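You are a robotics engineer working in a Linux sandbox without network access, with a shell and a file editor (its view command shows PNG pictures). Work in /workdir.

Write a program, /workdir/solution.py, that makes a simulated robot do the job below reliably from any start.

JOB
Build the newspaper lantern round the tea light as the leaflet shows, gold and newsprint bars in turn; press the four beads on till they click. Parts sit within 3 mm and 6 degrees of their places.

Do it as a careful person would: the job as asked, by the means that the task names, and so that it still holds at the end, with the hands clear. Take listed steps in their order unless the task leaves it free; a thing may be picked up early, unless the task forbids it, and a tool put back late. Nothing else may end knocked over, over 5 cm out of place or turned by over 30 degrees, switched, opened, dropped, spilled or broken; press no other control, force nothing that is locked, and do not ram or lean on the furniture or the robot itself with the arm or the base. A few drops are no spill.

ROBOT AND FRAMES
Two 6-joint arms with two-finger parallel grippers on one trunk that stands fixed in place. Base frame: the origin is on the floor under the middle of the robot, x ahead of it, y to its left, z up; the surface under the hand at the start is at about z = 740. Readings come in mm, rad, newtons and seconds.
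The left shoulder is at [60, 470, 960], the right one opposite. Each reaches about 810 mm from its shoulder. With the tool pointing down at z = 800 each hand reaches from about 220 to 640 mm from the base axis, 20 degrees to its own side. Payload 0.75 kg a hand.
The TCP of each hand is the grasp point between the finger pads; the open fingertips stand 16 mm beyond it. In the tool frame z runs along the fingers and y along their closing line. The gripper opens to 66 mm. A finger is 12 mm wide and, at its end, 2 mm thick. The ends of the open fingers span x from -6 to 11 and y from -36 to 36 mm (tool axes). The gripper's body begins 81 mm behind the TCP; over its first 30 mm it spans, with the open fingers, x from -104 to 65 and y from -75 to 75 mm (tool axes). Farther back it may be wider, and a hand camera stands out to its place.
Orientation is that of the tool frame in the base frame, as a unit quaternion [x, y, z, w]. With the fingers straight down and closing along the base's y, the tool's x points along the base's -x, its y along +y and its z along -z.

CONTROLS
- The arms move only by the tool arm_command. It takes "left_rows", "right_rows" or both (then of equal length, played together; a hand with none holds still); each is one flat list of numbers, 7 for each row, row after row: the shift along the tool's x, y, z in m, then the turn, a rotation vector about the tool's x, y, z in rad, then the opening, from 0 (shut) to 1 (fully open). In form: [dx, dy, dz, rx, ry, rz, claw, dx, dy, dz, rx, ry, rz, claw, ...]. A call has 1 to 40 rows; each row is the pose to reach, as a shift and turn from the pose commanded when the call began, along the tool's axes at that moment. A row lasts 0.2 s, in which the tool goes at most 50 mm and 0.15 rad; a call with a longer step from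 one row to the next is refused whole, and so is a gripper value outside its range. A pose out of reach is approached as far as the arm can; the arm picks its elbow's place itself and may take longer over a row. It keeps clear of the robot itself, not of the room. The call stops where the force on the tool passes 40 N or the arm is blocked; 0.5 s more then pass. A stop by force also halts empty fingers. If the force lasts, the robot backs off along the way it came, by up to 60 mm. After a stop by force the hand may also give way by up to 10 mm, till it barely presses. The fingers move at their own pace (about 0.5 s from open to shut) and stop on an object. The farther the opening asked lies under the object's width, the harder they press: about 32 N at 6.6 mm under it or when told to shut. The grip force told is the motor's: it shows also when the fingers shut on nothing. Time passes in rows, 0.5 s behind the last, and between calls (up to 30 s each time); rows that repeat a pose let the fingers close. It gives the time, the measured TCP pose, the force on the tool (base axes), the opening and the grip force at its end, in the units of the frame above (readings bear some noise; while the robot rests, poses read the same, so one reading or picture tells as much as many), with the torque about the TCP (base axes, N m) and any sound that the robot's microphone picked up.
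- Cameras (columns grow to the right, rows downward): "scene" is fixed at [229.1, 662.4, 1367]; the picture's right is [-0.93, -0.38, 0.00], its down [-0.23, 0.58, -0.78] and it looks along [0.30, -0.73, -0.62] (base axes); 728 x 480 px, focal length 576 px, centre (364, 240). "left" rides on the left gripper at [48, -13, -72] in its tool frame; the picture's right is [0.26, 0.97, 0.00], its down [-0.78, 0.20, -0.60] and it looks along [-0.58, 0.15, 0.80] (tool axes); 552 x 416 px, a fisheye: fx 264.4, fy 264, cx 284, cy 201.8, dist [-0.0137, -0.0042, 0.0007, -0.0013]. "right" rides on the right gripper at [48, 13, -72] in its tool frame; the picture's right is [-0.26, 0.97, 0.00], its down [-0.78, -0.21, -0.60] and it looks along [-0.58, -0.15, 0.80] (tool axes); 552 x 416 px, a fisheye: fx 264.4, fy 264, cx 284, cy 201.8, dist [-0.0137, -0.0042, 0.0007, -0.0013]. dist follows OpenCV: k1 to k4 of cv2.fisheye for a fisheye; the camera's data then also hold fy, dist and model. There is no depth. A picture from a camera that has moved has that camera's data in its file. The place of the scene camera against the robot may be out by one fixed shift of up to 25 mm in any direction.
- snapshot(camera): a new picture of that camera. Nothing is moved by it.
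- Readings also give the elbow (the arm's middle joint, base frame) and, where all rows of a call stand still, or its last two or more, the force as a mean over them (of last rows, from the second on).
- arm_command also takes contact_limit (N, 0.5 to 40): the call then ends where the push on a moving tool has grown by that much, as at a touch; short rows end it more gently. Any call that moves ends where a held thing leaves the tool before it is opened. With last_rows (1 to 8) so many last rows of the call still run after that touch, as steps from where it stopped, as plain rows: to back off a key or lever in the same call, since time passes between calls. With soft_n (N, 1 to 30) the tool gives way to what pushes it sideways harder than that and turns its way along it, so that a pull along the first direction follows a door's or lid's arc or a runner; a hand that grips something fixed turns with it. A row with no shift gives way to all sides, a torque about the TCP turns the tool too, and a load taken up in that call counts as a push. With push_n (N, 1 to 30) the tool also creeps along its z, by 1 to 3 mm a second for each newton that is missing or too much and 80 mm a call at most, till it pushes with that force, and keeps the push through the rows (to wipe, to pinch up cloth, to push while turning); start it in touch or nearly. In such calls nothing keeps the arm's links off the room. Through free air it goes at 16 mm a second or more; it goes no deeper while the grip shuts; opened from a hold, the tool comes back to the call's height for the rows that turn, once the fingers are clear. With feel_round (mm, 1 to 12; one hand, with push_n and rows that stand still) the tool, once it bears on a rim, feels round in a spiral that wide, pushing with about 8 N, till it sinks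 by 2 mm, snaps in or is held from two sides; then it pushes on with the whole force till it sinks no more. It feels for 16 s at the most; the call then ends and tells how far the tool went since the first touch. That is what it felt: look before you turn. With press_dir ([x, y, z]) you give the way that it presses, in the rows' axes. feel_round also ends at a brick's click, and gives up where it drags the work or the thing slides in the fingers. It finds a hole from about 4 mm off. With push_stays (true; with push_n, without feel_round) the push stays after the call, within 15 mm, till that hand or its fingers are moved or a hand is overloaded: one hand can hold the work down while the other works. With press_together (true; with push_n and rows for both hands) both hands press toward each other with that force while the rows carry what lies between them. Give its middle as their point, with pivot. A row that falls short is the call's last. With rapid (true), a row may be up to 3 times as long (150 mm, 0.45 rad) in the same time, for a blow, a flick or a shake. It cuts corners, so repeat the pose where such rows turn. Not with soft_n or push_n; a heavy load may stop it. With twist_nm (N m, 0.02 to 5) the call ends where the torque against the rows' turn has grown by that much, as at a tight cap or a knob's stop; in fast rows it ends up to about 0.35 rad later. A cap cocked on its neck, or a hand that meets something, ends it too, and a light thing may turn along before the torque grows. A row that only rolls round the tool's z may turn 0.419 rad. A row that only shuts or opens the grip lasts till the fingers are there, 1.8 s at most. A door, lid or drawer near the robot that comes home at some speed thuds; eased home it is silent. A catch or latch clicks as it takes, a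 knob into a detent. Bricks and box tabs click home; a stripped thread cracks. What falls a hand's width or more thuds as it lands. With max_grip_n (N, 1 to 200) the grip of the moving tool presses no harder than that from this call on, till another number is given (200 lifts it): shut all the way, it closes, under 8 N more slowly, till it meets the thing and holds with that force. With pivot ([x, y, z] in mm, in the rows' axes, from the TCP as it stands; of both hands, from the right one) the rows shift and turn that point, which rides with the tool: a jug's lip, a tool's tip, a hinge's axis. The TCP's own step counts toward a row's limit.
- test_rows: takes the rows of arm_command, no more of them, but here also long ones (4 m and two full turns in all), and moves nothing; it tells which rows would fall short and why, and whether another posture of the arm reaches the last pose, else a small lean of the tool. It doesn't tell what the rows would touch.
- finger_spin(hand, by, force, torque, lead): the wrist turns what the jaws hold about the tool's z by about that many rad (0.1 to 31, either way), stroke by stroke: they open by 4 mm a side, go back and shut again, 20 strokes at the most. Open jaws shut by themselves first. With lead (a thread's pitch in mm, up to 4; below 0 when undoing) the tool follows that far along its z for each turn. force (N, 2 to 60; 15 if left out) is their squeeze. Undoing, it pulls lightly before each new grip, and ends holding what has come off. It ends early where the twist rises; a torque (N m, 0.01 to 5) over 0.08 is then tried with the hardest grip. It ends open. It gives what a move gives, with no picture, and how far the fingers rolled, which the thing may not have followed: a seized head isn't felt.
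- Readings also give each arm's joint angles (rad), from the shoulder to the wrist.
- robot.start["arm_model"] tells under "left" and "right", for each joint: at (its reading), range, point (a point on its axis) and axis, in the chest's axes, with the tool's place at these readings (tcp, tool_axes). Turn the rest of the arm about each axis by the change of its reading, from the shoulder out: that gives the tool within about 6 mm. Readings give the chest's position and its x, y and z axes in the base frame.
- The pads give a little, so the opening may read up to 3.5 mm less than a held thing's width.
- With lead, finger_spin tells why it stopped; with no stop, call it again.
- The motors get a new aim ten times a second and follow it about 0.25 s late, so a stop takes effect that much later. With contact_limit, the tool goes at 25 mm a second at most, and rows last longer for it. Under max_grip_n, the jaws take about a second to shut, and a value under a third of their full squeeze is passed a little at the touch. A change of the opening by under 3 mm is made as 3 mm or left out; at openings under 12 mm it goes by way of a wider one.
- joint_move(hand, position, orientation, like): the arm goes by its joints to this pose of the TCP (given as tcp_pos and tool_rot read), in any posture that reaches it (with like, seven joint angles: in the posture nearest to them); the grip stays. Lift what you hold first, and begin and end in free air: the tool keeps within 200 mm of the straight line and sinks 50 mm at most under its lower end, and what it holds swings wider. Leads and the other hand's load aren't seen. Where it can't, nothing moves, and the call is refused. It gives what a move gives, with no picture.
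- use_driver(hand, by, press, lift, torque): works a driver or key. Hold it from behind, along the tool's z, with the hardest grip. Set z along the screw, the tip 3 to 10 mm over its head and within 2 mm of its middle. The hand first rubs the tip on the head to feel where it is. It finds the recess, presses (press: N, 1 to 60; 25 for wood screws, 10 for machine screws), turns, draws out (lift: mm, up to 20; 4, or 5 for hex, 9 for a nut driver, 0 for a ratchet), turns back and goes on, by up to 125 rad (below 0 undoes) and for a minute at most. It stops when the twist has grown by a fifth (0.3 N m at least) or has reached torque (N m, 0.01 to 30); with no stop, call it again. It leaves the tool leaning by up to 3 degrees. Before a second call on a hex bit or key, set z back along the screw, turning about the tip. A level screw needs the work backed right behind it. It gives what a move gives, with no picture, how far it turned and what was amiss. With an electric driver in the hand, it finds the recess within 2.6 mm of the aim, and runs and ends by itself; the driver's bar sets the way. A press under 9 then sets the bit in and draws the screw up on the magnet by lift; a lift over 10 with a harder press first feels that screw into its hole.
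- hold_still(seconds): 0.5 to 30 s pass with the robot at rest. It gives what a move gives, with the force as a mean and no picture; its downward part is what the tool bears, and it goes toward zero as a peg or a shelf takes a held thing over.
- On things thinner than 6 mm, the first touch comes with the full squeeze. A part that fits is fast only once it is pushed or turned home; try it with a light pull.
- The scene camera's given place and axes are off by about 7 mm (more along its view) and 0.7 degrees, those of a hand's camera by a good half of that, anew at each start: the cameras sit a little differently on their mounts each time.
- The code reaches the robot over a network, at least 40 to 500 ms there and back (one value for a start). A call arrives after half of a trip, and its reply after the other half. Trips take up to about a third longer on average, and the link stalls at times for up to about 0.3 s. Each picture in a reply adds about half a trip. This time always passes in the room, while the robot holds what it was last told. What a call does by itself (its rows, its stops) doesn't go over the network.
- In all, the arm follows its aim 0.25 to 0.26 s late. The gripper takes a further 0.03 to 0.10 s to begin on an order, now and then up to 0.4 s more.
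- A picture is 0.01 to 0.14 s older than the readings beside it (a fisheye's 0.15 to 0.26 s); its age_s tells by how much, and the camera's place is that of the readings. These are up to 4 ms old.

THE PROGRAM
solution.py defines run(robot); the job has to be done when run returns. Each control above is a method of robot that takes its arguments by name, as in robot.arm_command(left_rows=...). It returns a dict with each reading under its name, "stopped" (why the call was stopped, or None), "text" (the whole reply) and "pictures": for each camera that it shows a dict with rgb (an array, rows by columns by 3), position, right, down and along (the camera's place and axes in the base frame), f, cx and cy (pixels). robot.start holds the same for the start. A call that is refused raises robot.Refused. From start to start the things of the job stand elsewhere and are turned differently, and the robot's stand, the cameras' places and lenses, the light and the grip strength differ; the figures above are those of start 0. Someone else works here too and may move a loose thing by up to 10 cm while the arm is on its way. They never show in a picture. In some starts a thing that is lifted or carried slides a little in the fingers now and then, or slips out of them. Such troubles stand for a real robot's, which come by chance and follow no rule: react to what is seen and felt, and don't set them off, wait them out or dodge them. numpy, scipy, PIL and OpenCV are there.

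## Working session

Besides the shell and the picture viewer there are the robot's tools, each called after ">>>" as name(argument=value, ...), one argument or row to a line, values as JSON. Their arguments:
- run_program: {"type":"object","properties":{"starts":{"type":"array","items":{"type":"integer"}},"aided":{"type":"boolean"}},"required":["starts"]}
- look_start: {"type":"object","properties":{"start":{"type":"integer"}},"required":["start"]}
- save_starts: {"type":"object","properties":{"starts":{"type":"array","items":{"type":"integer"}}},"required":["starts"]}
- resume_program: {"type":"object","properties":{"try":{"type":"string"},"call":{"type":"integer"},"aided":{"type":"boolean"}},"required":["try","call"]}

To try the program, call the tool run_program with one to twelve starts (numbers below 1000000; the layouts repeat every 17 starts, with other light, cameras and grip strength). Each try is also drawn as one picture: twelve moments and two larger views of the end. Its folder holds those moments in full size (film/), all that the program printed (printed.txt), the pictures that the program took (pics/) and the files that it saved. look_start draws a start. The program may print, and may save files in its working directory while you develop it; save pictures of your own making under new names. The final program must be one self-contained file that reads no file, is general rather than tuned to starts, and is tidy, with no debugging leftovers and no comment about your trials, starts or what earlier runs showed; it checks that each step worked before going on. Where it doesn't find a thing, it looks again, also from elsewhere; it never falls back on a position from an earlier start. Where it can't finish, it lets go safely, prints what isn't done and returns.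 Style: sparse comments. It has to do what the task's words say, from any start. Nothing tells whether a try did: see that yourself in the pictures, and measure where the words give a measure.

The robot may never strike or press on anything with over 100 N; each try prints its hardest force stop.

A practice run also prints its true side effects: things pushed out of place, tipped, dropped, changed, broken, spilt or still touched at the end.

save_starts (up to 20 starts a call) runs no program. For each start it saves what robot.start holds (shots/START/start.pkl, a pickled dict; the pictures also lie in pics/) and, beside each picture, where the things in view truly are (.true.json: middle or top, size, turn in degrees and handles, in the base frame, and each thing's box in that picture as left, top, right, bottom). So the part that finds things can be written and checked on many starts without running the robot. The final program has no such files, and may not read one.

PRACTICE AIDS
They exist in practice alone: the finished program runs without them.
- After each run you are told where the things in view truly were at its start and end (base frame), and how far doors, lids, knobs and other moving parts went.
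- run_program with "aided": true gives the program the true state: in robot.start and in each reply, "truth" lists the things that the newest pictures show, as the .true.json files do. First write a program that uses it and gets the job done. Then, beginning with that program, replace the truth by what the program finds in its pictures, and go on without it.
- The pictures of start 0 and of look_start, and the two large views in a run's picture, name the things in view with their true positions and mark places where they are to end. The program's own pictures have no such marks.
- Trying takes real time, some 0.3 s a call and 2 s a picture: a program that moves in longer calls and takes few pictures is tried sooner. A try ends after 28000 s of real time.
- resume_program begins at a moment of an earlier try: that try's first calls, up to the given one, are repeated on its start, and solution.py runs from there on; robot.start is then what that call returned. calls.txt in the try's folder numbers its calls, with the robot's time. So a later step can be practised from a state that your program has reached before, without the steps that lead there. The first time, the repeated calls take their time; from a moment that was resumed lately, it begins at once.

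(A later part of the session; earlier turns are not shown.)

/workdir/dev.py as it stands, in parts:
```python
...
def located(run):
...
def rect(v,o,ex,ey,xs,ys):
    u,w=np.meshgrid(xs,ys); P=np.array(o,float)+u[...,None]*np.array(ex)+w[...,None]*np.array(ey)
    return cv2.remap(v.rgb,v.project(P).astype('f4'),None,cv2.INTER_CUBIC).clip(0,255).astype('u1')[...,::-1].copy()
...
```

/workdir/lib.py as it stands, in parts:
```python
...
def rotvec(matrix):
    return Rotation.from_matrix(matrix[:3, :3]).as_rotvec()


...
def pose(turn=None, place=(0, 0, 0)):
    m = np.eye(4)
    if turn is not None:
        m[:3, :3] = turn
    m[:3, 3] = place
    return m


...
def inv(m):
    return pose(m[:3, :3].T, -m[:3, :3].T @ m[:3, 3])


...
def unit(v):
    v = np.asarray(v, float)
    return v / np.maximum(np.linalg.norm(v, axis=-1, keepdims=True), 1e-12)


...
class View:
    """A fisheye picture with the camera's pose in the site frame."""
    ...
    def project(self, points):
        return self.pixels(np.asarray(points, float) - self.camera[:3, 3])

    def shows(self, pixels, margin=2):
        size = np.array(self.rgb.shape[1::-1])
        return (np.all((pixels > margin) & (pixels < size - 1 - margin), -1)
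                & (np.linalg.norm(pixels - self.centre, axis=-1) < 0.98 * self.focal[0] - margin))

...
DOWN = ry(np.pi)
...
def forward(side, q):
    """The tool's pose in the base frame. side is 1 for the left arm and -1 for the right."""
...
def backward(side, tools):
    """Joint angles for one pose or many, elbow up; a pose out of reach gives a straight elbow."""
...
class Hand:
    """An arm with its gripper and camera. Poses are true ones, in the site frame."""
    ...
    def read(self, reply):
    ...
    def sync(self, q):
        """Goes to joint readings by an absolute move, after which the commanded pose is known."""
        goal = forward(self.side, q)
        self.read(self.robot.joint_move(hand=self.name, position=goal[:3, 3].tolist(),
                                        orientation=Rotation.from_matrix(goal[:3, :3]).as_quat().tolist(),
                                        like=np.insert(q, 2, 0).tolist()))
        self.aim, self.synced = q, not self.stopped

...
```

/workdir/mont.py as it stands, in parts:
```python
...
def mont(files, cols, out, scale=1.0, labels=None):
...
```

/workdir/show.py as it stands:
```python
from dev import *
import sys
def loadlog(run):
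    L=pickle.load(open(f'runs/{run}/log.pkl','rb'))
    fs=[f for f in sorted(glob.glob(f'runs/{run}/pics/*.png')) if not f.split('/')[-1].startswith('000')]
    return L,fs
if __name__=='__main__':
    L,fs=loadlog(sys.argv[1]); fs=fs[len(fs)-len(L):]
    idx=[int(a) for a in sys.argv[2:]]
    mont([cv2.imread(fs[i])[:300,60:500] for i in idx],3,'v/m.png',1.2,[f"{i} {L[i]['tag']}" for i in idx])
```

```bash
cd /workdir; cut -c1-220 runs/014_start0/printed.txt | grep -v "look\|inhand move\|^$" | head -130
```

```text
calib [ 5.18  1.95 -1.44] rv[-0.    0.22  0.02] 0.5650118203309693
calib [-1.12 -2.58  1.34] rv[ 0.11  0.12 -0.23] 0.6330749354005168
travel [ 0.67  0.2   1.93  0.15  0.71 -0.28] None miss [-1.3   0.59 -2.28] rv[-0.18 -0.34 -0.06]
===== light
travel [ 1.06  0.7   1.35 -0.06  0.6   0.11] None miss [-0.2   0.25 -0.02] rv[-0.03  0.52  0.33]
  part [-141.91   52.65   -0.03] rv[ 0.01  0.   57.3 ] 0.76 53 TRUE light [-141.   53.    0.] yaw -70 tilt 0
    settle [ 0.91 -0.46  0.45] [-0.5  0.6 -4.  -5.9  6.6  6.8] [-1.  1.  1. -1. -1.  1.]
    settle [-0.62  0.46  0.39] [  1.   -3.7   8.5   0.7 -12.6  -3.7] [-1.  1.  1. -1. -1.  1.]
  down miss (array([-0.98, -0.25, -1.56]), array([0.03, 0.14, 0.09])) w 50.0 F [-5.7, -13.1, 4.7] g 0.1 lead [ -3.  -6. -17.  -2.   1.   2.] None [] 29.1
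  part [-141.92   52.07   -0.13] rv[ 0.03  0.   57.3 ] 0.8 70 TRUE light [-141.   53.    0.] yaw -70 tilt 0
  shut miss (array([ 0.53,  0.28, -0.78]), array([-0.05, -0.1 ,  0.27])) w 35.7 F [-7.8, -13.5, 3.1] g 32.0 lead [ -2.  -7. -12.   2.  -1.   3.] None [] 30.8
   at [-140.16   55.39  114.63] rv[ 0.1   1.5  57.57] TRUE light [-140.   54.  114.] yaw -70 tilt 2
travel [ 0.7   0.96  0.91  0.41  0.94 -1.04] None miss [-1.19  0.02 -0.38] rv[-0.02  0.05  0.35]
   at [-1.1   0.56 45.14] rv[ 1.49 -2.04 89.88] TRUE light [-1. -2. 44.] yaw -36 tilt 13
    settle [ 2.83  3.95 14.66] [ -1.  -17.2 -10.    8.5   6.4   9.4] [-1.  1.  1.  1. -1. -1.]
    settle [ 3.03  3.95 14.4 ] [ -0.  -16.5 -11.5   4.1   6.2  11.3] [-1.  1.  1.  1. -1. -1.]
    settle [ 3.35  4.35 14.69] [  0.3 -20.   -4.4   5.8  -2.6   6.1] [-1.  1.  1.  1. -1. -1.]
    settle [ 3.38  4.33 14.44] [ -0.7 -18.7  -5.6   8.8  -1.6  10.4] [-1.  1.  1.  1. -1. -1.]
  bottom miss (array([ 3.58,  4.54, 24.09]), array([ 1.58, -0.83, -1.  ])) w 35.7 F [-15.6, -12.4, -0.4] g 32.0 lead [  0. -30.  -7.   0.   0.   0.] stopped in row 12 (right hand): the force on the tool passed its limit 
  part [ 0.58 -2.18  9.18] rv[ 2.16 -1.78 89.99] 0.44 12 TRUE light [  2. -13.  23.] yaw -35 tilt 0
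===== bead
travel [ 1.03  0.56  1.58 -0.12  0.66  0.32] None miss [-0.98 -1.32 -1.24] rv[-0.13  0.05 -0.05]
  part [-156.74  -22.71    6.97] rv[-0.   -0.   45.84] 1.0 25 TRUE bead [-157.  -23.    7.] yaw 141 tilt 0
    settle [ 0.97 -0.05  0.77] [-0.1 -1.5  0.7 -6.7 -1.9  7.8] [-1.  1.  1. -1. -1.  1.]
    settle [-1.02  0.18  0.35] [ -0.3  -1.8   1.8   9.1  -0.4 -12.9] [-1.  1.  1. -1. -1.  1.]
    settle [-0.04  0.32  0.85] [ 1.3 -0.6 -2.5 -3.   4.3  5.4] [-1.  1.  1. -1. -1.  1.]
  down miss (array([0.2 , 0.39, 0.17]), array([-0.06, -0.08, -0.21])) w 27.7 F [1.9, 3.8, 4.4] g 0.0 lead [ -4.  -4.   2.   6.  -6. -10.] None [] 65.5
  part [-156.45  -22.36    6.87] rv[ 0.   -0.   45.84] 1.0 35 TRUE bead [-157.  -23.    7.] yaw 141 tilt 0
  shut miss (array([ 0.79, -0.25, -0.96]), array([0.04, 0.15, 0.06])) w 16.5 F [-1.7, -3.3, 6.5] g 32.4 lead [ 1. -5.  1. -6. -3.  8.] None [] 67.2
   at [-156.    -21.64  123.65] rv[ 0.41 -0.02 46.09] TRUE bead [-157.  -23.  124.] yaw 145 tilt 16
travel [ 0.82  0.66  1.22 -0.02  0.91  0.05] None miss [ 0.69 -2.34 -0.36] rv[0.08 0.08 0.02]
   at [-41.13 -43.81 118.74] rv[-0.17  0.08 45.79] TRUE bead [-43. -45. 119.] yaw 145 tilt 15
    settle [ 0.98 -1.29  0.54] [-2.  -2.3  2.5 -2.6 -1.2 -0.8] [-1.  1.  1. -1. -1.  1.]
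    settle [-0.73  0.94 -0.48] [ 0.2  3.5 -5.4  6.5  5.3 -6.5] [-1.  1.  1. -1. -1.  1.]
    settle [-0.22  0.47 -1.81] [ 0.7  5.5 -4.5  0.4  2.9  3. ] [-1.  1.  1. -1. -1.  1.]
  in miss (array([1.87, 0.37, 3.86]), array([ 0.12, -0.49, -0.24])) w 15.8 F [3.8, 5.0, 9.7] g 32.0 lead [-1. -4.  5.  5. -7. -7.] None [] 80.6
  in miss (array([2.72, 0.85, 7.83]), array([ 0.43, -0.56, -0.27])) w 15.6 F [1.7, 1.9, 11.5] g 31.6 lead [  1.   1.   9.   4. -11.  -4.] None [] 82.4
   at [-40.34 -41.07  97.59] rv[ 0.16 -0.7  45.54] TRUE bead [-42. -42.  98.] yaw 154 tilt 21
  push4 miss (array([3.  , 0.96, 7.67]), array([ 0.51, -0.53, -0.35])) w 15.6 F [0.1, 1.3, 8.9] g 32.0 lead [ 1.  1.  8.  3. -9. -5.] None [] 84.2
time_s: 84.2
  push8 miss (array([3.24, 1.08, 7.56]), array([ 0.56, -0.59, -0.37])) w 15.6 F [2.2, 2.0, 12.4] g 32.1 lead [ 1.  1.  8.  4. -7. -5.] None [] 85.6
time_s: 85.6
  push12 miss (array([4.51, 2.21, 6.37]), array([ 0.89, -0.91, -0.36])) w 15.6 F [2.3, 1.8, 11.9] g 32.2 lead [ 1. -1.  6.  4.  5. -5.] None [] 87.0
time_s: 87.0
  push16 miss (array([ 3.38,  2.96, -4.72]), array([ 0.81, -0.58, -0.35])) w 11.6 F [2.1, 1.0, 9.3] g 31.6 lead [  0. -19.   1.   0.  24.  -5.] None [] 88.4
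time_s: 88.4
  push22 miss (array([  4.13,   3.5 , -15.47]), array([ 0.86, -0.72, -0.34])) w 4.4 F [2.3, 0.5, 16.7] g 32.0 lead [  0. -37.  -5.   2.  50.  -5.] None [] 89.8
time_s: 89.8
   at [-39.06 -38.64  74.47] rv[ 0.5  -1.16 45.58] TRUE bead [-55. -54. 120.] yaw 94 tilt 6
  part [-42. -42.  89.] rv[ 0.    0.   45.84] 0.0 0 TRUE light [  2. -14.  23.] yaw -36 tilt 0
===== bead
travel [ 0.48  0.78  1.26  0.34  0.5  -0.55] None miss [-0.19 -1.61 -0.78] rv[-0.15 -0.02  0.08]
  part [ 109.19 -140.73    6.96] rv[-0.   -0.   45.84] 1.0 27 TRUE bead [ 108. -141.    7.] yaw -47 tilt 0
    settle [-0.89 -0.78 -1.63] [  1.5   1.2   0.5 -15.1   2.1  15.7] [-1.  1.  1.  1. -1. -1.]
    settle [1.69 0.7  1.45] [ -2.5   2.2  -7.5  13.    3.7 -15.4] [-1.  1.  1.  1. -1. -1.]
    settle [ 0.28  0.07 -0.04] [ -0.5  -0.6   3.7   8.4  -6.6 -12.6] [-1.  1.  1.  1. -1. -1.]
  down miss (array([-0.1 , -0.62,  0.11]), array([-0.2 ,  0.37,  0.06])) w 28.3 F [-11.6, -6.4, 6.1] g 0.0 lead [ -1.  -9.  -5.  13. -16. -10.] None [] 108.3
  part [ 109.98 -139.82    6.91] rv[ 0.   -0.   45.84] 1.0 31 TRUE bead [ 108. -141.    7.] yaw -47 tilt 0
  shut miss (array([1.16, 0.62, 0.55]), array([ 0.2 ,  0.12, -0.14])) w 16.5 F [-5.7, -1.8, 4.3] g 31.9 lead [ -2. -10.  -3.   4.  -9.  -6.] None [] 110.1
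   at [ 109.83 -140.18  123.47] rv[-0.13 -0.24 45.65] TRUE bead [ 107. -141.  123.] yaw -49 tilt 11
travel [ 0.71  0.7   1.24  0.08  0.56 -0.13] None miss [ 2.09 -0.18  0.75] rv[0.06 0.   0.02]
   at [ 40.17 -42.9  117.16] rv[-0.22 -0.31 45.89] TRUE bead [ 39. -44. 116.] yaw -49 tilt 11
    settle [-0.59 -0.35 -0.51] [ 0.8  1.4 -3.7 -4.6  8.9  3. ] [-1.  1.  1.  1. -1. -1.]
    settle [ 0.22 -0.4  -2.13] [-0.5  2.2  4.   0.2 -7.6 -4. ] [-1.  1.  1.  1. -1. -1.]
  in miss (array([ 1.79, -0.5 ,  3.14]), array([ 0.47, -0.2 , -0.27])) w 16.5 F [3.0, 2.8, 5.7] g 31.8 lead [ 0. -3. -1.  0. -3.  1.] None [] 121.3
  in miss (array([ 1.81, -0.51,  3.52]), array([ 0.46, -0.22, -0.3 ])) w 16.5 F [4.0, 2.0, 5.9] g 32.0 lead [ 5. -3. -1. -2. -3.  1.] None [] 123.0
   at [ 43.36 -41.96  92.78] rv[ 0.21 -0.5  45.54] TRUE bead [ 42. -43.  92.] yaw -49 tilt 11
  push4 miss (array([ 1.4 , -0.45,  2.48]), array([ 0.22, -0.42,  0.12])) w 16.5 F [7.0, 4.2, 9.8] g 31.5 lead [ 5.  9.  6. -3.  6. 11.] None [] 124.4
time_s: 124.4
  push8 miss (array([ 1.19, -1.12,  1.11]), array([ 0.14, -0.35,  0.02])) w 16.3 F [11.7, 9.7, 14.2] g 32.3 lead [ 5. 21. 11. -2. 16.  8.] None [] 125.4
time_s: 125.4
  push12 miss (array([-1.23, -2.26, -3.88]), array([-0.22,  0.28, -0.2 ])) w 15.8 F [5.7, 4.0, 13.9] g 32.1 lead [ 4. 29. 14.  0. 20.  0.] None [] 126.5
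time_s: 126.5
  push16 miss (array([-18.06, -15.14, -48.43]), array([-4.06,  4.77,  0.03])) w 0.0 F [5.2, 3.7, -0.7] g 23.1 lead [  0. -30.  -7.   0.   0.   0.] stopped in row 1 (right hand): the held thing left the tool; the commande
time_s: 128.2
  push20 miss (array([-23.28, -19.3 , -60.89]), array([-5.26,  6.2 , -0.01])) w 0.0 F [-1.4, -0.7, 2.6] g 22.9 lead [  2. -13.  -0.   5.  -2.  -5.] None [] 129.2
time_s: 129.2
  push25 miss (array([-26.59, -22.24, -66.3 ]), array([-5.88,  6.92,  0.3 ])) w 0.0 F [3.5, 1.8, 7.4] g 23.2 lead [ 3. -1.  2. -1.  2.  4.] None [] 130.1
time_s: 130.1
   at [ 33.43 -45.86  53.02] rv[-1.11  3.36 46.  ] TRUE bead [ 42. -41.  91.] yaw 23 tilt 0
  part [ 44.01 -40.74  90.11] rv[ 0.   -0.   45.84] 1.0 25 TRUE bead [ 42. -41.  91.] yaw 31 tilt 0
===== bead
travel [ 0.26  0.52  1.75  0.61  0.43 -1.03] None miss [ 1.02  0.2  -1.35] rv[-0.03 -0.32 -0.28]
  part [  56.5  -271.52    7.01] rv[ 0.    0.   45.84] 1.0 25 TRUE bead [  51. -213.    7.] yaw 64 tilt 0
    settle [1.45 0.29 1.31] [ -2.2  -0.4  -1.2  17.8  -0.2 -23.3] [ 1.  1.  1.  1. -1. -1.]
    settle [-0.38  0.37  0.14] [  3.1  -0.6  -2.6 -22.4   2.   24.2] [ 1.  1.  1.  1. -1. -1.]
  down miss (array([-1.04, -0.57,  0.25]), array([ 0.11, -0.04,  0.23])) w 27.9 F [2.8, -0.2, 4.8] g 0.1 lead [  0.  -3.  -3. -18.  -5.  22.] None [] 147.3
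  part [  56.5  -271.52    7.01] rv[ 0.    0.   45.84] 0.0 0 TRUE bead [  51. -213.    7.] yaw 64 tilt 0
  shut miss (array([ 0.06, -3.53, -0.93]), array([-0.31,  0.14, -0.66])) w 0.0 F [-2.0, -1.7, 5.9] g 25.1 lead [  2.  -2.  -2.  12.   2. -16.] None [] 149.0
   at [  53.35 -271.84  120.85] rv[-0.34 -0.37 45.86] TRUE bead [  51. -213.    7.] yaw 64 tilt 0
travel [ 0.93  0.74  1.14 -0.13  0.67  0.23] None miss [ 0.45 -0.21  1.08] rv[-0.28  0.35 -0.13]
   at [-41.73  43.38 117.45] rv[-0.15  0.24 45.86] TRUE light [  5. -15.  23.] yaw -34 tilt 0
    settle [ 0.61 -0.2  -0.75] [-1.5  3.9 -6.2  3.4  6.   0.1] [-1.  1.  1. -1. -1.  1.]
    settle [ 0.14 -0.3   0.04] [ 0.1 -3.   7.3 -4.  -8.6  2.8] [-1.  1.  1. -1. -1.  1.]
  in miss (array([ 1.32, -0.89,  1.51]), array([-0.06, -0.22,  0.03])) w 0.0 F [-0.3, -0.5, 4.6] g 25.2 lead [ 1. -5. -4.  4. -5. -0.] None [] 161.6
  in miss (array([ 1.34, -1.18,  1.71]), array([-0.06, -0.29, -0.18])) w 0.0 F [4.0, 2.7, 6.1] g 24.8 lead [ 4. -4. -1.  9. -4. -5.] None [] 163.0
   at [-40.37  41.59  91.62] rv[-0.22 -0.22 45.51] TRUE light [  5. -15.  23.] yaw -34 tilt 0
  push4 miss (array([ 1.4 , -3.96, -4.43]), array([-0.57,  0.34, -0.4 ])) w 0.0 F [-0.2, -3.9, 7.0] g 25.1 lead [ 8.  2.  1.  4.  3. -2.] None [] 164.6
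time_s: 164.6
  push8 miss (array([ -4.94,  -7.9 , -21.71]), array([-2.03,  1.65, -0.24])) w 0.0 F [1.7, 2.4, 2.1] g 25.3 lead [ 4. -5. -3.  1.  8. -1.] None [] 165.6
time_s: 165.6
  push12 miss (array([-10.52, -11.64, -35.06]), array([-3.46,  2.8 , -0.11])) w 0.0 F [1.6, 2.5, 3.7] g 24.8 lead [ 1. -8. -2.  0.  6. -0.] None [] 166.6
time_s: 166.6
  push16 miss (array([-13.89, -15.94, -45.35]), array([-4.6 ,  3.68, -0.17])) w 0.0 F [1.2, 1.8, 3.1] g 25.0 lead [ 1. -7. -0.  1.  6. -1.] None [] 167.6
time_s: 167.6
  push20 miss (array([-18.14, -21.56, -56.69]), array([-5.88,  4.63, -0.15])) w 0.0 F [1.2, 1.0, 3.0] g 24.3 lead [ 1. -5. -5.  1.  8. -0.] None [] 168.6
time_s: 168.6
  push25 miss (array([-22.62, -25.83, -67.63]), array([-7.14,  5.55, -0.08])) w 0.0 F [3.8, 5.9, 7.6] g 24.5 lead [-1. -2. -1.  2.  9. -1.] None [] 169.6
time_s: 169.6
   at [-50.76  36.25  56.28] rv[-1.78  3.01 45.83] TRUE gold [-88. -18.   7.] yaw 85 tilt 0
  part [-42.05  42.07  88.99] rv[ 0.   -0.   45.84] 0.14 3 TRUE light [  5. -15.  23.] yaw -35 tilt 0
```

```bash
cd /workdir; grep -n "stopped in row" runs/014_start0/printed.txt | cut -c100-700; python - <<'E'
from show import *
L,fs=loadlog('014_start0'); print([(i,l['tag']) for i,l in enumerate(L)])
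E
python show.py 014_start0 4 5 6 7 8 13 14 15 16
```

```text
4, -0.4] g 32.0 lead [  0. -30.  -7.   0.   0.   0.] stopped in row 12 (right hand): the force on the tool passed its limit at 40 N (the readings are from after the stop); the commanded pose is now the measured one [] 48.0
, -0.7] g 23.1 lead [  0. -30.  -7.   0.   0.   0.] stopped in row 1 (right hand): the held thing left the tool; the commanded pose is now the measured one [] 128.2
[(0, ''), (1, ''), (2, 'obs'), (3, 'hover'), (4, 'pre'), (5, 'lifted'), (6, 'over'), (7, 'obs'), (8, 'after'), (9, 'hover'), (10, 'pre'), (11, 'lifted'), (12, 'over'), (13, 'obs'), (14, 'in'), (15, 'pressed'), (16, 'obs'), (17, 'after'), (18, 'hover'), (19, 'pre'), (20, 'lifted'), (21, 'over'), (22, 'obs'), (23, 'in'), (24, 'pressed'), (25, 'obs'), (26, 'after'), (27, 'hover'), (28, 'pre'), (29, 'lifted'), (30, 'over'), (31, 'obs'), (32, 'in'), (33, 'pressed'), (34, 'obs'), (35, 'after')]
```

View /workdir/v/m.png

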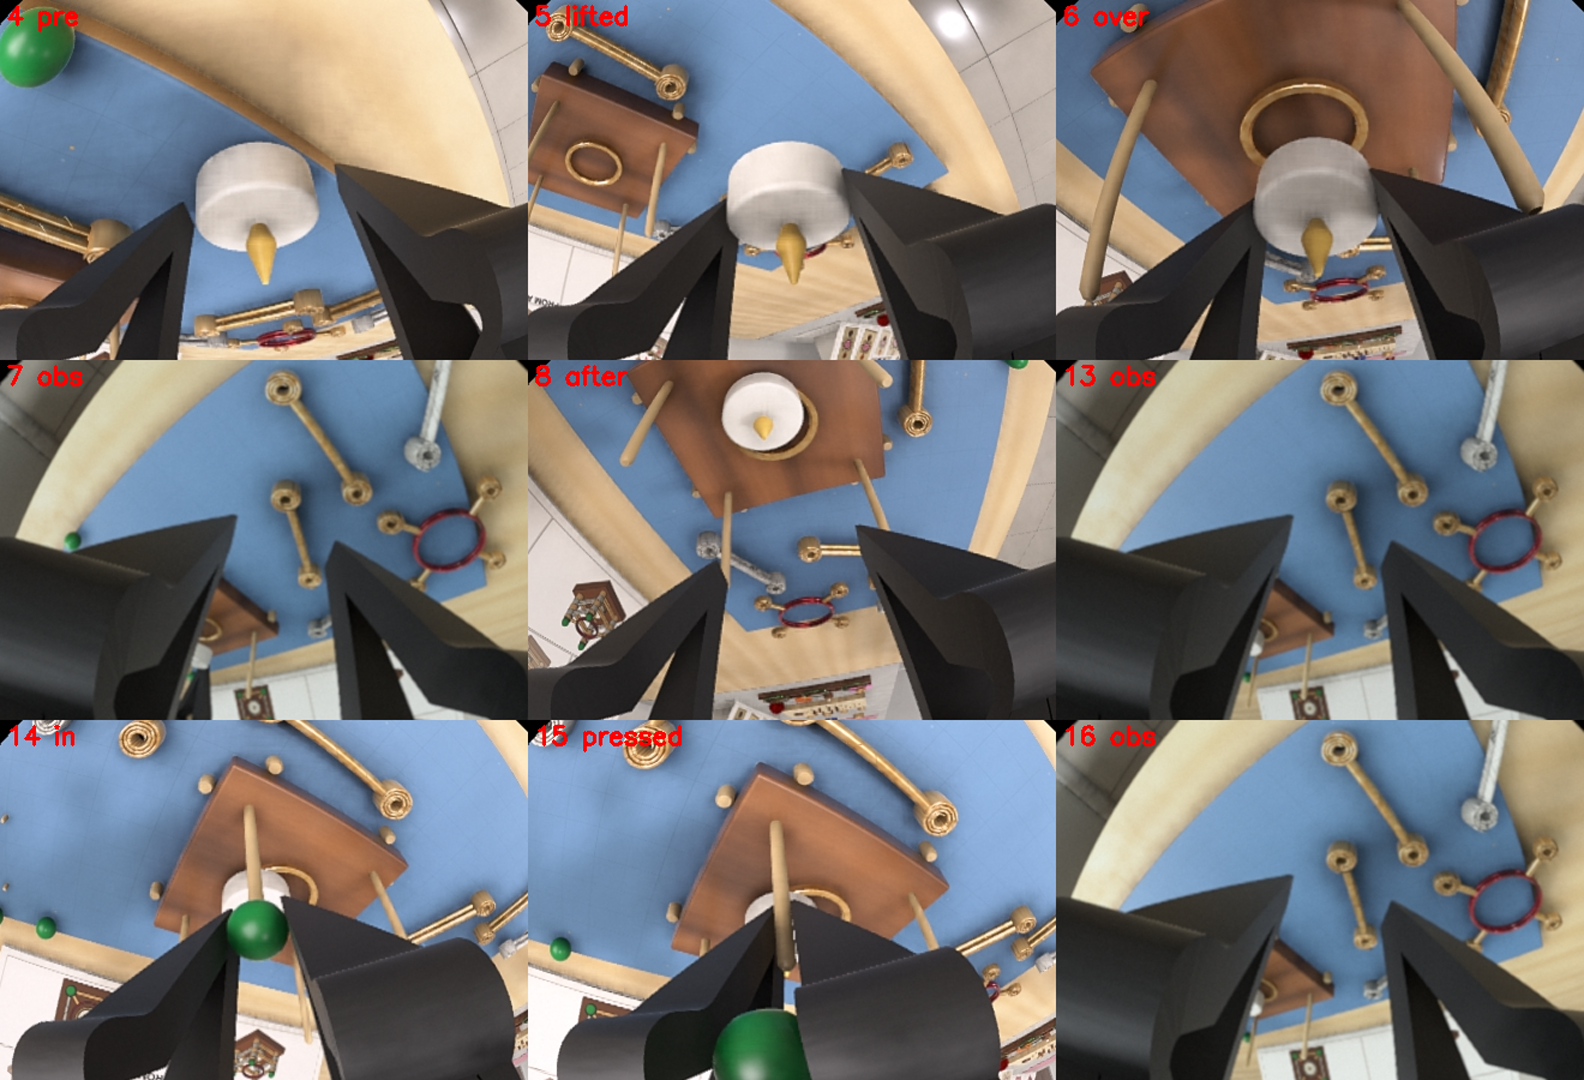

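```bash
cd /workdir; cp solution.py x_beads.py
cat > solution.py <<'E'
import sys; sys.path.insert(0,'/workdir')
from xp import *
def run(robot):
  h=Hand(robot,'right'); Hand(robot,'left').sync(backward(1,pose(DOWN,[300,400,1000]))); out=[]
  for q0 in ([0.26,0.4,1.75,0.61,0.43,-1.03],[0.8,0.55,1.3,0.2,1.1,0.3]):
    q0=np.array(q0); M=forward(-1,q0); h.sync(q0-[0,.1,0,0,0,0]); h.sync(q0)
    def test(name,f,n=8):
        print(name)
        for i in range(n): f(i); N=forward(-1,h.q); print('  ',(N[:3,3]-M[:3,3]).round(1),(rotvec(N@inv(M))*1000).round(1),((h.q-q0)*1000).round(1),h.reply['time_s'])
    def rows(r,**k): h.read(robot.arm_command(right_rows=[float(x) for x in np.ravel(r)],**k))
    test('grip',lambda i:rows([[0,0,0,0,0,0,.3+.2*(i%2)]]))
    test('tiny',lambda i:rows([[1e-5*(-1)**i,0,0,0,0,0,.5]]))
    test('tiny5',lambda i:rows([[1e-5*(-1)**i*k,0,0,0,0,0,.5] for k in range(1,6)]),5)
    test('mm',lambda i:rows([[0,0,3e-4*(-1)**i,0,0,0,.5]]))
E
```

```text
(no output)
```

>>> run_program(
  starts=[0],
  aided=true,
)

```text
start 0: the program ran to its end; ended at 78 s after 63 calls; force stops 0; side effects: none; picture: runs/015_start0/film.png
truly, at the start (base frame, mm): battery tea light middle [367.0, 43.0, 770.0], turned -70.0 degrees; gold bar middle [474.0, 137.0, 759.0], turned 159.0 degrees; gold bar middle [420.0, -28.0, 759.0], turned 85.0 degrees; newsprint bar middle [573.0, 123.0, 759.0], turned 114.0 degrees; newsprint bar middle [413.0, -165.0, 759.0], turned 0.0 degrees; gold bar middle [413.0, 195.0, 759.0], turned 0.0 degrees; gold bar middle [413.0, -115.0, 759.0], turned 0.0 degrees; newsprint bar middle [416.0, 274.0, 757.0], turned 139.0 degrees; newsprint bar middle [413.0, -265.0, 759.0], turned 0.0 degrees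; bangle crown middle [541.0, 243.0, 756.0], turned -94.0 degrees; top bead middle [564.0, -287.0, 760.0], turned 38.0 degrees; top bead middle [351.0, -33.0, 760.0], turned 141.0 degrees; top bead middle [621.0, -203.0, 760.0], turned -69.0 degrees; top bead middle [616.0, -151.0, 760.0], turned -47.0 degrees; lantern foot middle [508.0, -10.0, 797.0], turned -90.0 degrees; blue work board middle [488.0, -10.0, 751.0], turned -90.0 degrees
truly, at the end (base frame, mm): battery tea light middle [367.0, 43.0, 770.0], turned -70.0 degrees; gold bar middle [474.0, 137.0, 759.0], turned 159.0 degrees; gold bar middle [420.0, -28.0, 759.0], turned 85.0 degrees; newsprint bar middle [573.0, 123.0, 759.0], turned 114.0 degrees; newsprint bar middle [413.0, -165.0, 759.0], turned 0.0 degrees; gold bar middle [413.0, 195.0, 759.0], turned 0.0 degrees; gold bar middle [413.0, -115.0, 759.0], turned 0.0 degrees; newsprint bar middle [416.0, 274.0, 757.0], turned 139.0 degrees; newsprint bar middle [413.0, -265.0, 759.0], turned 0.0 degrees; bangle crown middle [541.0, 243.0, 756.0], turned -94.0 degrees; top bead middle [564.0, -287.0, 760.0], turned 38.0 degrees; top bead middle [351.0, -33.0, 760.0], turned 141.0 degrees; top bead middle [621.0, -203.0, 760.0], turned -69.0 degrees; top bead middle [616.0, -151.0, 760.0], turned -47.0 degrees; lantern foot middle [508.0, -10.0, 797.0], turned -90.0 degrees; blue work board middle [488.0, -10.0, 751.0], turned -90.0 degrees
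5.3  4.9  1. ] 37.5
   [-2.6 -0.5 -8.4] [-7.3 18.4  4.5] [ 0.  12.9  2.6 -5.3  4.8  1. ] 38.4
   [-2.5 -0.6 -8.6] [-7.4 18.5  4.4] [-0.  13.4  2.4 -5.3  4.6  0.9] 39.4
   [-2.5 -0.5 -8.8] [-7.4 18.7  4.4] [-0.  13.8  2.1 -5.3  4.7  0.9] 40.4
grip
   [-1.1 -2.8 -7.6] [-14.8  11.2   1.1] [-1.5  9.9  6.7 -2.2  2.2 -1.7] 44.7
   [-1.1 -2.6 -7.6] [-14.6  10.8   1.2] [-1.3 10.2  6.2 -2.3  1.9 -1.5] 45.9
   [-1.1 -2.6 -7.8] [-14.8  11.1   1.3] [-1.2 10.4  6.4 -2.3  1.8 -1.5] 47.0
   [-1.2 -2.6 -7.9] [-14.6  10.8   1.2] [-1.  10.2  7.3 -2.3  0.8 -1.5] 48.2
   [-1.2 -2.6 -8.1] [-14.7  10.9   1.2] [-1.  10.5  7.4 -2.3  0.6 -1.5] 49.4
   [-1.3 -2.6 -8. ] [-14.7  11.    1.3] [-0.9 10.2  7.5 -2.2  0.8 -1.5] 50.6
   [-1.4 -2.6 -8.1] [-15.   11.3   2.2] [-1.  10.6  7.2 -2.1  1.3 -2.4] 51.8
   [-1.4 -2.5 -8.2] [-15.   11.3   2.2] [-0.8 10.9  7.1 -2.1  1.1 -2.3] 52.9
tiny
   [-1.3 -2.4 -8.1] [-14.8  11.2   2.2] [-0.9 11.2  6.3 -2.   1.3 -2.3] 53.9
   [-1.2 -2.4 -8. ] [-14.8  11.2   2.3] [-0.9 11.2  5.9 -2.   1.7 -2.3] 54.9
   [-1.2 -2.3 -8. ] [-14.6  11.    2.2] [-0.9 11.4  5.6 -2.   1.6 -2.3] 55.9
   [-1.2 -2.2 -8.1] [-14.7  11.    1.8] [-0.7 11.7  5.4 -2.2  1.4 -1.7] 56.9
   [-1.3 -2.2 -8.2] [-14.8  11.2   1.9] [-0.6 11.8  5.6 -2.2  1.3 -1.6] 57.9
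   [-1.3 -2.2 -8.4] [-15.   11.3   1.9] [-0.5 12.1  5.7 -2.2  1.2 -1.7] 58.9
   [-1.3 -2.2 -8.5] [-15.   11.4   1.9] [-0.5 12.3  5.7 -2.2  1.1 -1.7] 59.9
   [-1.2 -2.3 -8.9] [-15.4  11.6   1.8] [-0.8 12.9  5.9 -2.2  0.7 -1.8] 60.9
tiny5
   [-1.1 -2.3 -9.1] [-15.7  11.9   1.8] [-0.8 13.5  5.6 -2.2  0.8 -1.9] 62.7
   [-1.2 -2.2 -9.2] [-15.7  12.    1.9] [-0.5 13.7  5.6 -2.2  0.7 -1.8] 64.5
   [-1.2 -2.2 -9.4] [-15.9  12.1   1.9] [-0.5 14.   5.7 -2.2  0.5 -1.8] 66.3
   [-1.6 -2.2 -9.5] [-16.7  12.3   2.4] [ 0.2 13.6  6.6 -2.7  0.6 -1.4] 68.1
   [-1.5 -2.2 -9.6] [-16.2  12.6   2.2] [-0.2 14.   6.3 -2.1  0.5 -1.7] 69.9
mm
   [-1.4 -2.2 -9.5] [-16.1  12.4   2.1] [-0.3 13.9  6.1 -2.1  0.5 -1.7] 70.9
   [-1.4 -2.1 -9.5] [-16.   12.3   2.1] [-0.2 14.1  5.9 -2.1  0.4 -1.7] 71.8
   [-1.4 -2.1 -9.6] [-16.   12.4   2.1] [-0.2 14.2  5.9 -2.1  0.3 -1.7] 72.9
   [-1.4 -2.2 -9.7] [-16.9  12.3   2.3] [-0.1 14.5  5.8 -2.8  0.7 -1.5] 73.8
   [-1.5 -2.2 -9.8] [-17.   12.5   2.4] [ 0.  14.5  6.  -2.8  0.7 -1.5] 74.9
   [-1.5 -2.2 -9.9] [-17.1  12.6   2.4] [ 0.  14.7  6.  -2.8  0.6 -1.5] 75.9
   [ -1.5  -2.2 -10. ] [-17.2  12.6   2.4] [ 0.  14.9  6.  -2.8  0.5 -1.5] 76.8
   [ -1.6  -2.2 -10. ] [-17.3  12.8   2.5] [ 0.2 14.8  6.2 -2.7  0.6 -1.5] 77.9
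```

```bash
cd /workdir; head -42 runs/015_start0/printed.txt
```

```text
grip
   [-1.3  0.4 -3.9] [-1.8  8.1  4.6] [ 0.3  6.4  1.3  3.8  2.6 -6.5] 6.8
   [-1.5  0.4 -4.2] [-2.9  7.8  6.7] [ 0.3  6.6  1.8  4.7  2.7 -9.8] 8.0
   [-1.6 -0.1 -4.7] [-1.7 10.6  2.3] [-0.3  7.1  2.3  2.7  2.7 -3.5] 9.2
   [-1.9 -0.1 -5. ] [-1.9 11.7  2.6] [-0.2  7.2  2.9  2.5  3.2 -3.4] 10.2
   [-2.1 -0.  -5.2] [-1.1 13.5  2.6] [-0.4  7.5  2.6  3.1  4.8 -3.1] 11.5
   [-2.3 -0.  -5.5] [-1.2 14.9  3.1] [-0.5  7.9  2.6  3.   5.9 -3. ] 12.7
   [-2.4 -0.7 -6. ] [-5.5 15.6  3.7] [-0.6  8.2  2.6 -5.5  6.3  2.2] 13.9
   [-2.4 -0.8 -6.2] [-7.7 14.7  5.7] [-0.6  8.5  2.6 -7.1  6.   0.7] 15.1
tiny
   [-2.4 -0.8 -6.3] [-7.7 14.8  5.6] [-0.6  8.6  2.6 -7.1  5.9  0.7] 16.1
   [-2.5 -0.8 -6.4] [-8.4 15.2  6.8] [-0.5  8.8  2.5 -7.8  6.7  0.2] 17.2
   [-2.5 -0.8 -6.5] [-7.8 15.5  5.8] [-0.6  8.9  2.7 -7.3  6.4  0.8] 18.2
   [-2.4 -0.7 -6.7] [-7.9 15.6  5.8] [-0.4  9.5  2.3 -7.2  6.1  0.8] 19.2
   [-2.4 -0.7 -6.9] [-7.4 16.   5.5] [-0.5 10.1  2.3 -6.   6.   0.1] 20.2
   [-2.4 -0.6 -7. ] [-7.3 16.1  5.6] [-0.4 10.4  2.2 -5.9  5.9  0.1] 21.5
   [-2.4 -0.6 -7.1] [-7.4 16.2  5.6] [-0.3 10.5  2.2 -5.9  5.8  0.1] 22.5
   [-2.4 -0.6 -7.2] [-7.5 16.3  5.6] [-0.3 10.7  2.2 -5.9  5.8  0.1] 23.4
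tiny5
   [-2.6 -0.8 -7.2] [-7.7 16.3  5.4] [-0.5 10.2  3.1 -6.   5.4  0. ] 25.2
   [-2.6 -0.8 -7.4] [-7.8 16.5  5.3] [-0.5 10.6  3.1 -6.   5.2 -0. ] 27.1
   [-2.6 -0.7 -7.6] [-7.8 16.8  5.5] [-0.3 10.8  3.1 -5.9  5.3  0. ] 28.8
   [-2.6 -0.7 -7.7] [-7.4 17.5  5.3] [-0.4 11.3  2.9 -5.4  5.7  0. ] 30.6
   [-2.6 -0.5 -7.9] [-7.4 17.5  5.4] [-0.  11.9  2.5 -5.3  5.4  0.1] 32.5
mm
   [-2.6 -0.5 -8. ] [-7.5 17.6  5.4] [-0.  12.1  2.5 -5.3  5.3  0.1] 33.5
   [-2.6 -0.5 -8.1] [-7.5 17.7  5.4] [ 0.  12.3  2.5 -5.3  5.2  0. ] 34.4
   [-2.6 -0.5 -8.2] [-8.1 17.8  5.7] [ 0.1 12.5  2.5 -5.9  5.2  0.1] 35.4
   [-2.6 -0.5 -8.3] [-8.1 17.9  5.7] [ 0.1 12.7  2.5 -5.9  5.1  0.1] 36.4
   [-2.6 -0.5 -8.3] [-7.2 18.3  4.5] [-0.  12.7  2.6 -5.3  4.9  1. ] 37.5
   [-2.6 -0.5 -8.4] [-7.3 18.4  4.5] [ 0.  12.9  2.6 -5.3  4.8  1. ] 38.4
   [-2.5 -0.6 -8.6] [-7.4 18.5  4.4] [-0.  13.4  2.4 -5.3  4.6  0.9] 39.4
   [-2.5 -0.5 -8.8] [-7.4 18.7  4.4] [-0.  13.8  2.1 -5.3  4.7  0.9] 40.4
grip
   [-1.1 -2.8 -7.6] [-14.8  11.2   1.1] [-1.5  9.9  6.7 -2.2  2.2 -1.7] 44.7
   [-1.1 -2.6 -7.6] [-14.6  10.8   1.2] [-1.3 10.2  6.2 -2.3  1.9 -1.5] 45.9
   [-1.1 -2.6 -7.8] [-14.8  11.1   1.3] [-1.2 10.4  6.4 -2.3  1.8 -1.5] 47.0
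   [-1.2 -2.6 -7.9] [-14.6  10.8   1.2] [-1.  10.2  7.3 -2.3  0.8 -1.5] 48.2
   [-1.2 -2.6 -8.1] [-14.7  10.9   1.2] [-1.  10.5  7.4 -2.3  0.6 -1.5] 49.4
   [-1.3 -2.6 -8. ] [-14.7  11.    1.3] [-0.9 10.2  7.5 -2.2  0.8 -1.5] 50.6
   [-1.4 -2.6 -8.1] [-15.   11.3   2.2] [-1.  10.6  7.2 -2.1  1.3 -2.4] 51.8
   [-1.4 -2.5 -8.2] [-15.   11.3   2.2] [-0.8 10.9  7.1 -2.1  1.1 -2.3] 52.9
```

```bash
cd /workdir; cat > t10.py <<'E'
from show import *
L,fs=loadlog('014_start0'); fs=fs[len(fs)-len(L):]
ims=[];lab=[]
def crops(v,tr,S,tag,maxd=260):
    for t in tr:
        if t['name']=='top bead':
            p=np.array(t['centre'])-S; e=v.camera[:3,3]; d=np.linalg.norm(p-e)
            if d<maxd and v.shows(v.project(p),10):
                z=unit(p-e); x=unit(np.cross(z,UP)); y=np.cross(z,x); s=np.arange(-14,14,.125)
                ims.append(rect(v,p,x,y,s,s)); lab.append(f"{tag} T{t['tilt']} d{d:.0f} e{np.degrees(np.arcsin(-z[2])):.0f}")
for i in (9,10,11,12,19,20,21,26,35):
    o=L[i]; c=dict(o['cam']); c['rgb']=cv2.imread(fs[i])[...,::-1]; crops(View(c,o['camera']),o['truth'],[508,-10,752],i,200)
tr,D,S=located('007_start11')
for o in D: crops(o['v'],[t for t in tr if t.get('tilt',0)>20],S[:3,3],'',330)
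print(len(ims)); mont(ims[:28],7,'v/m.png',1,lab)
E
python t10.py
```

```text
16
```

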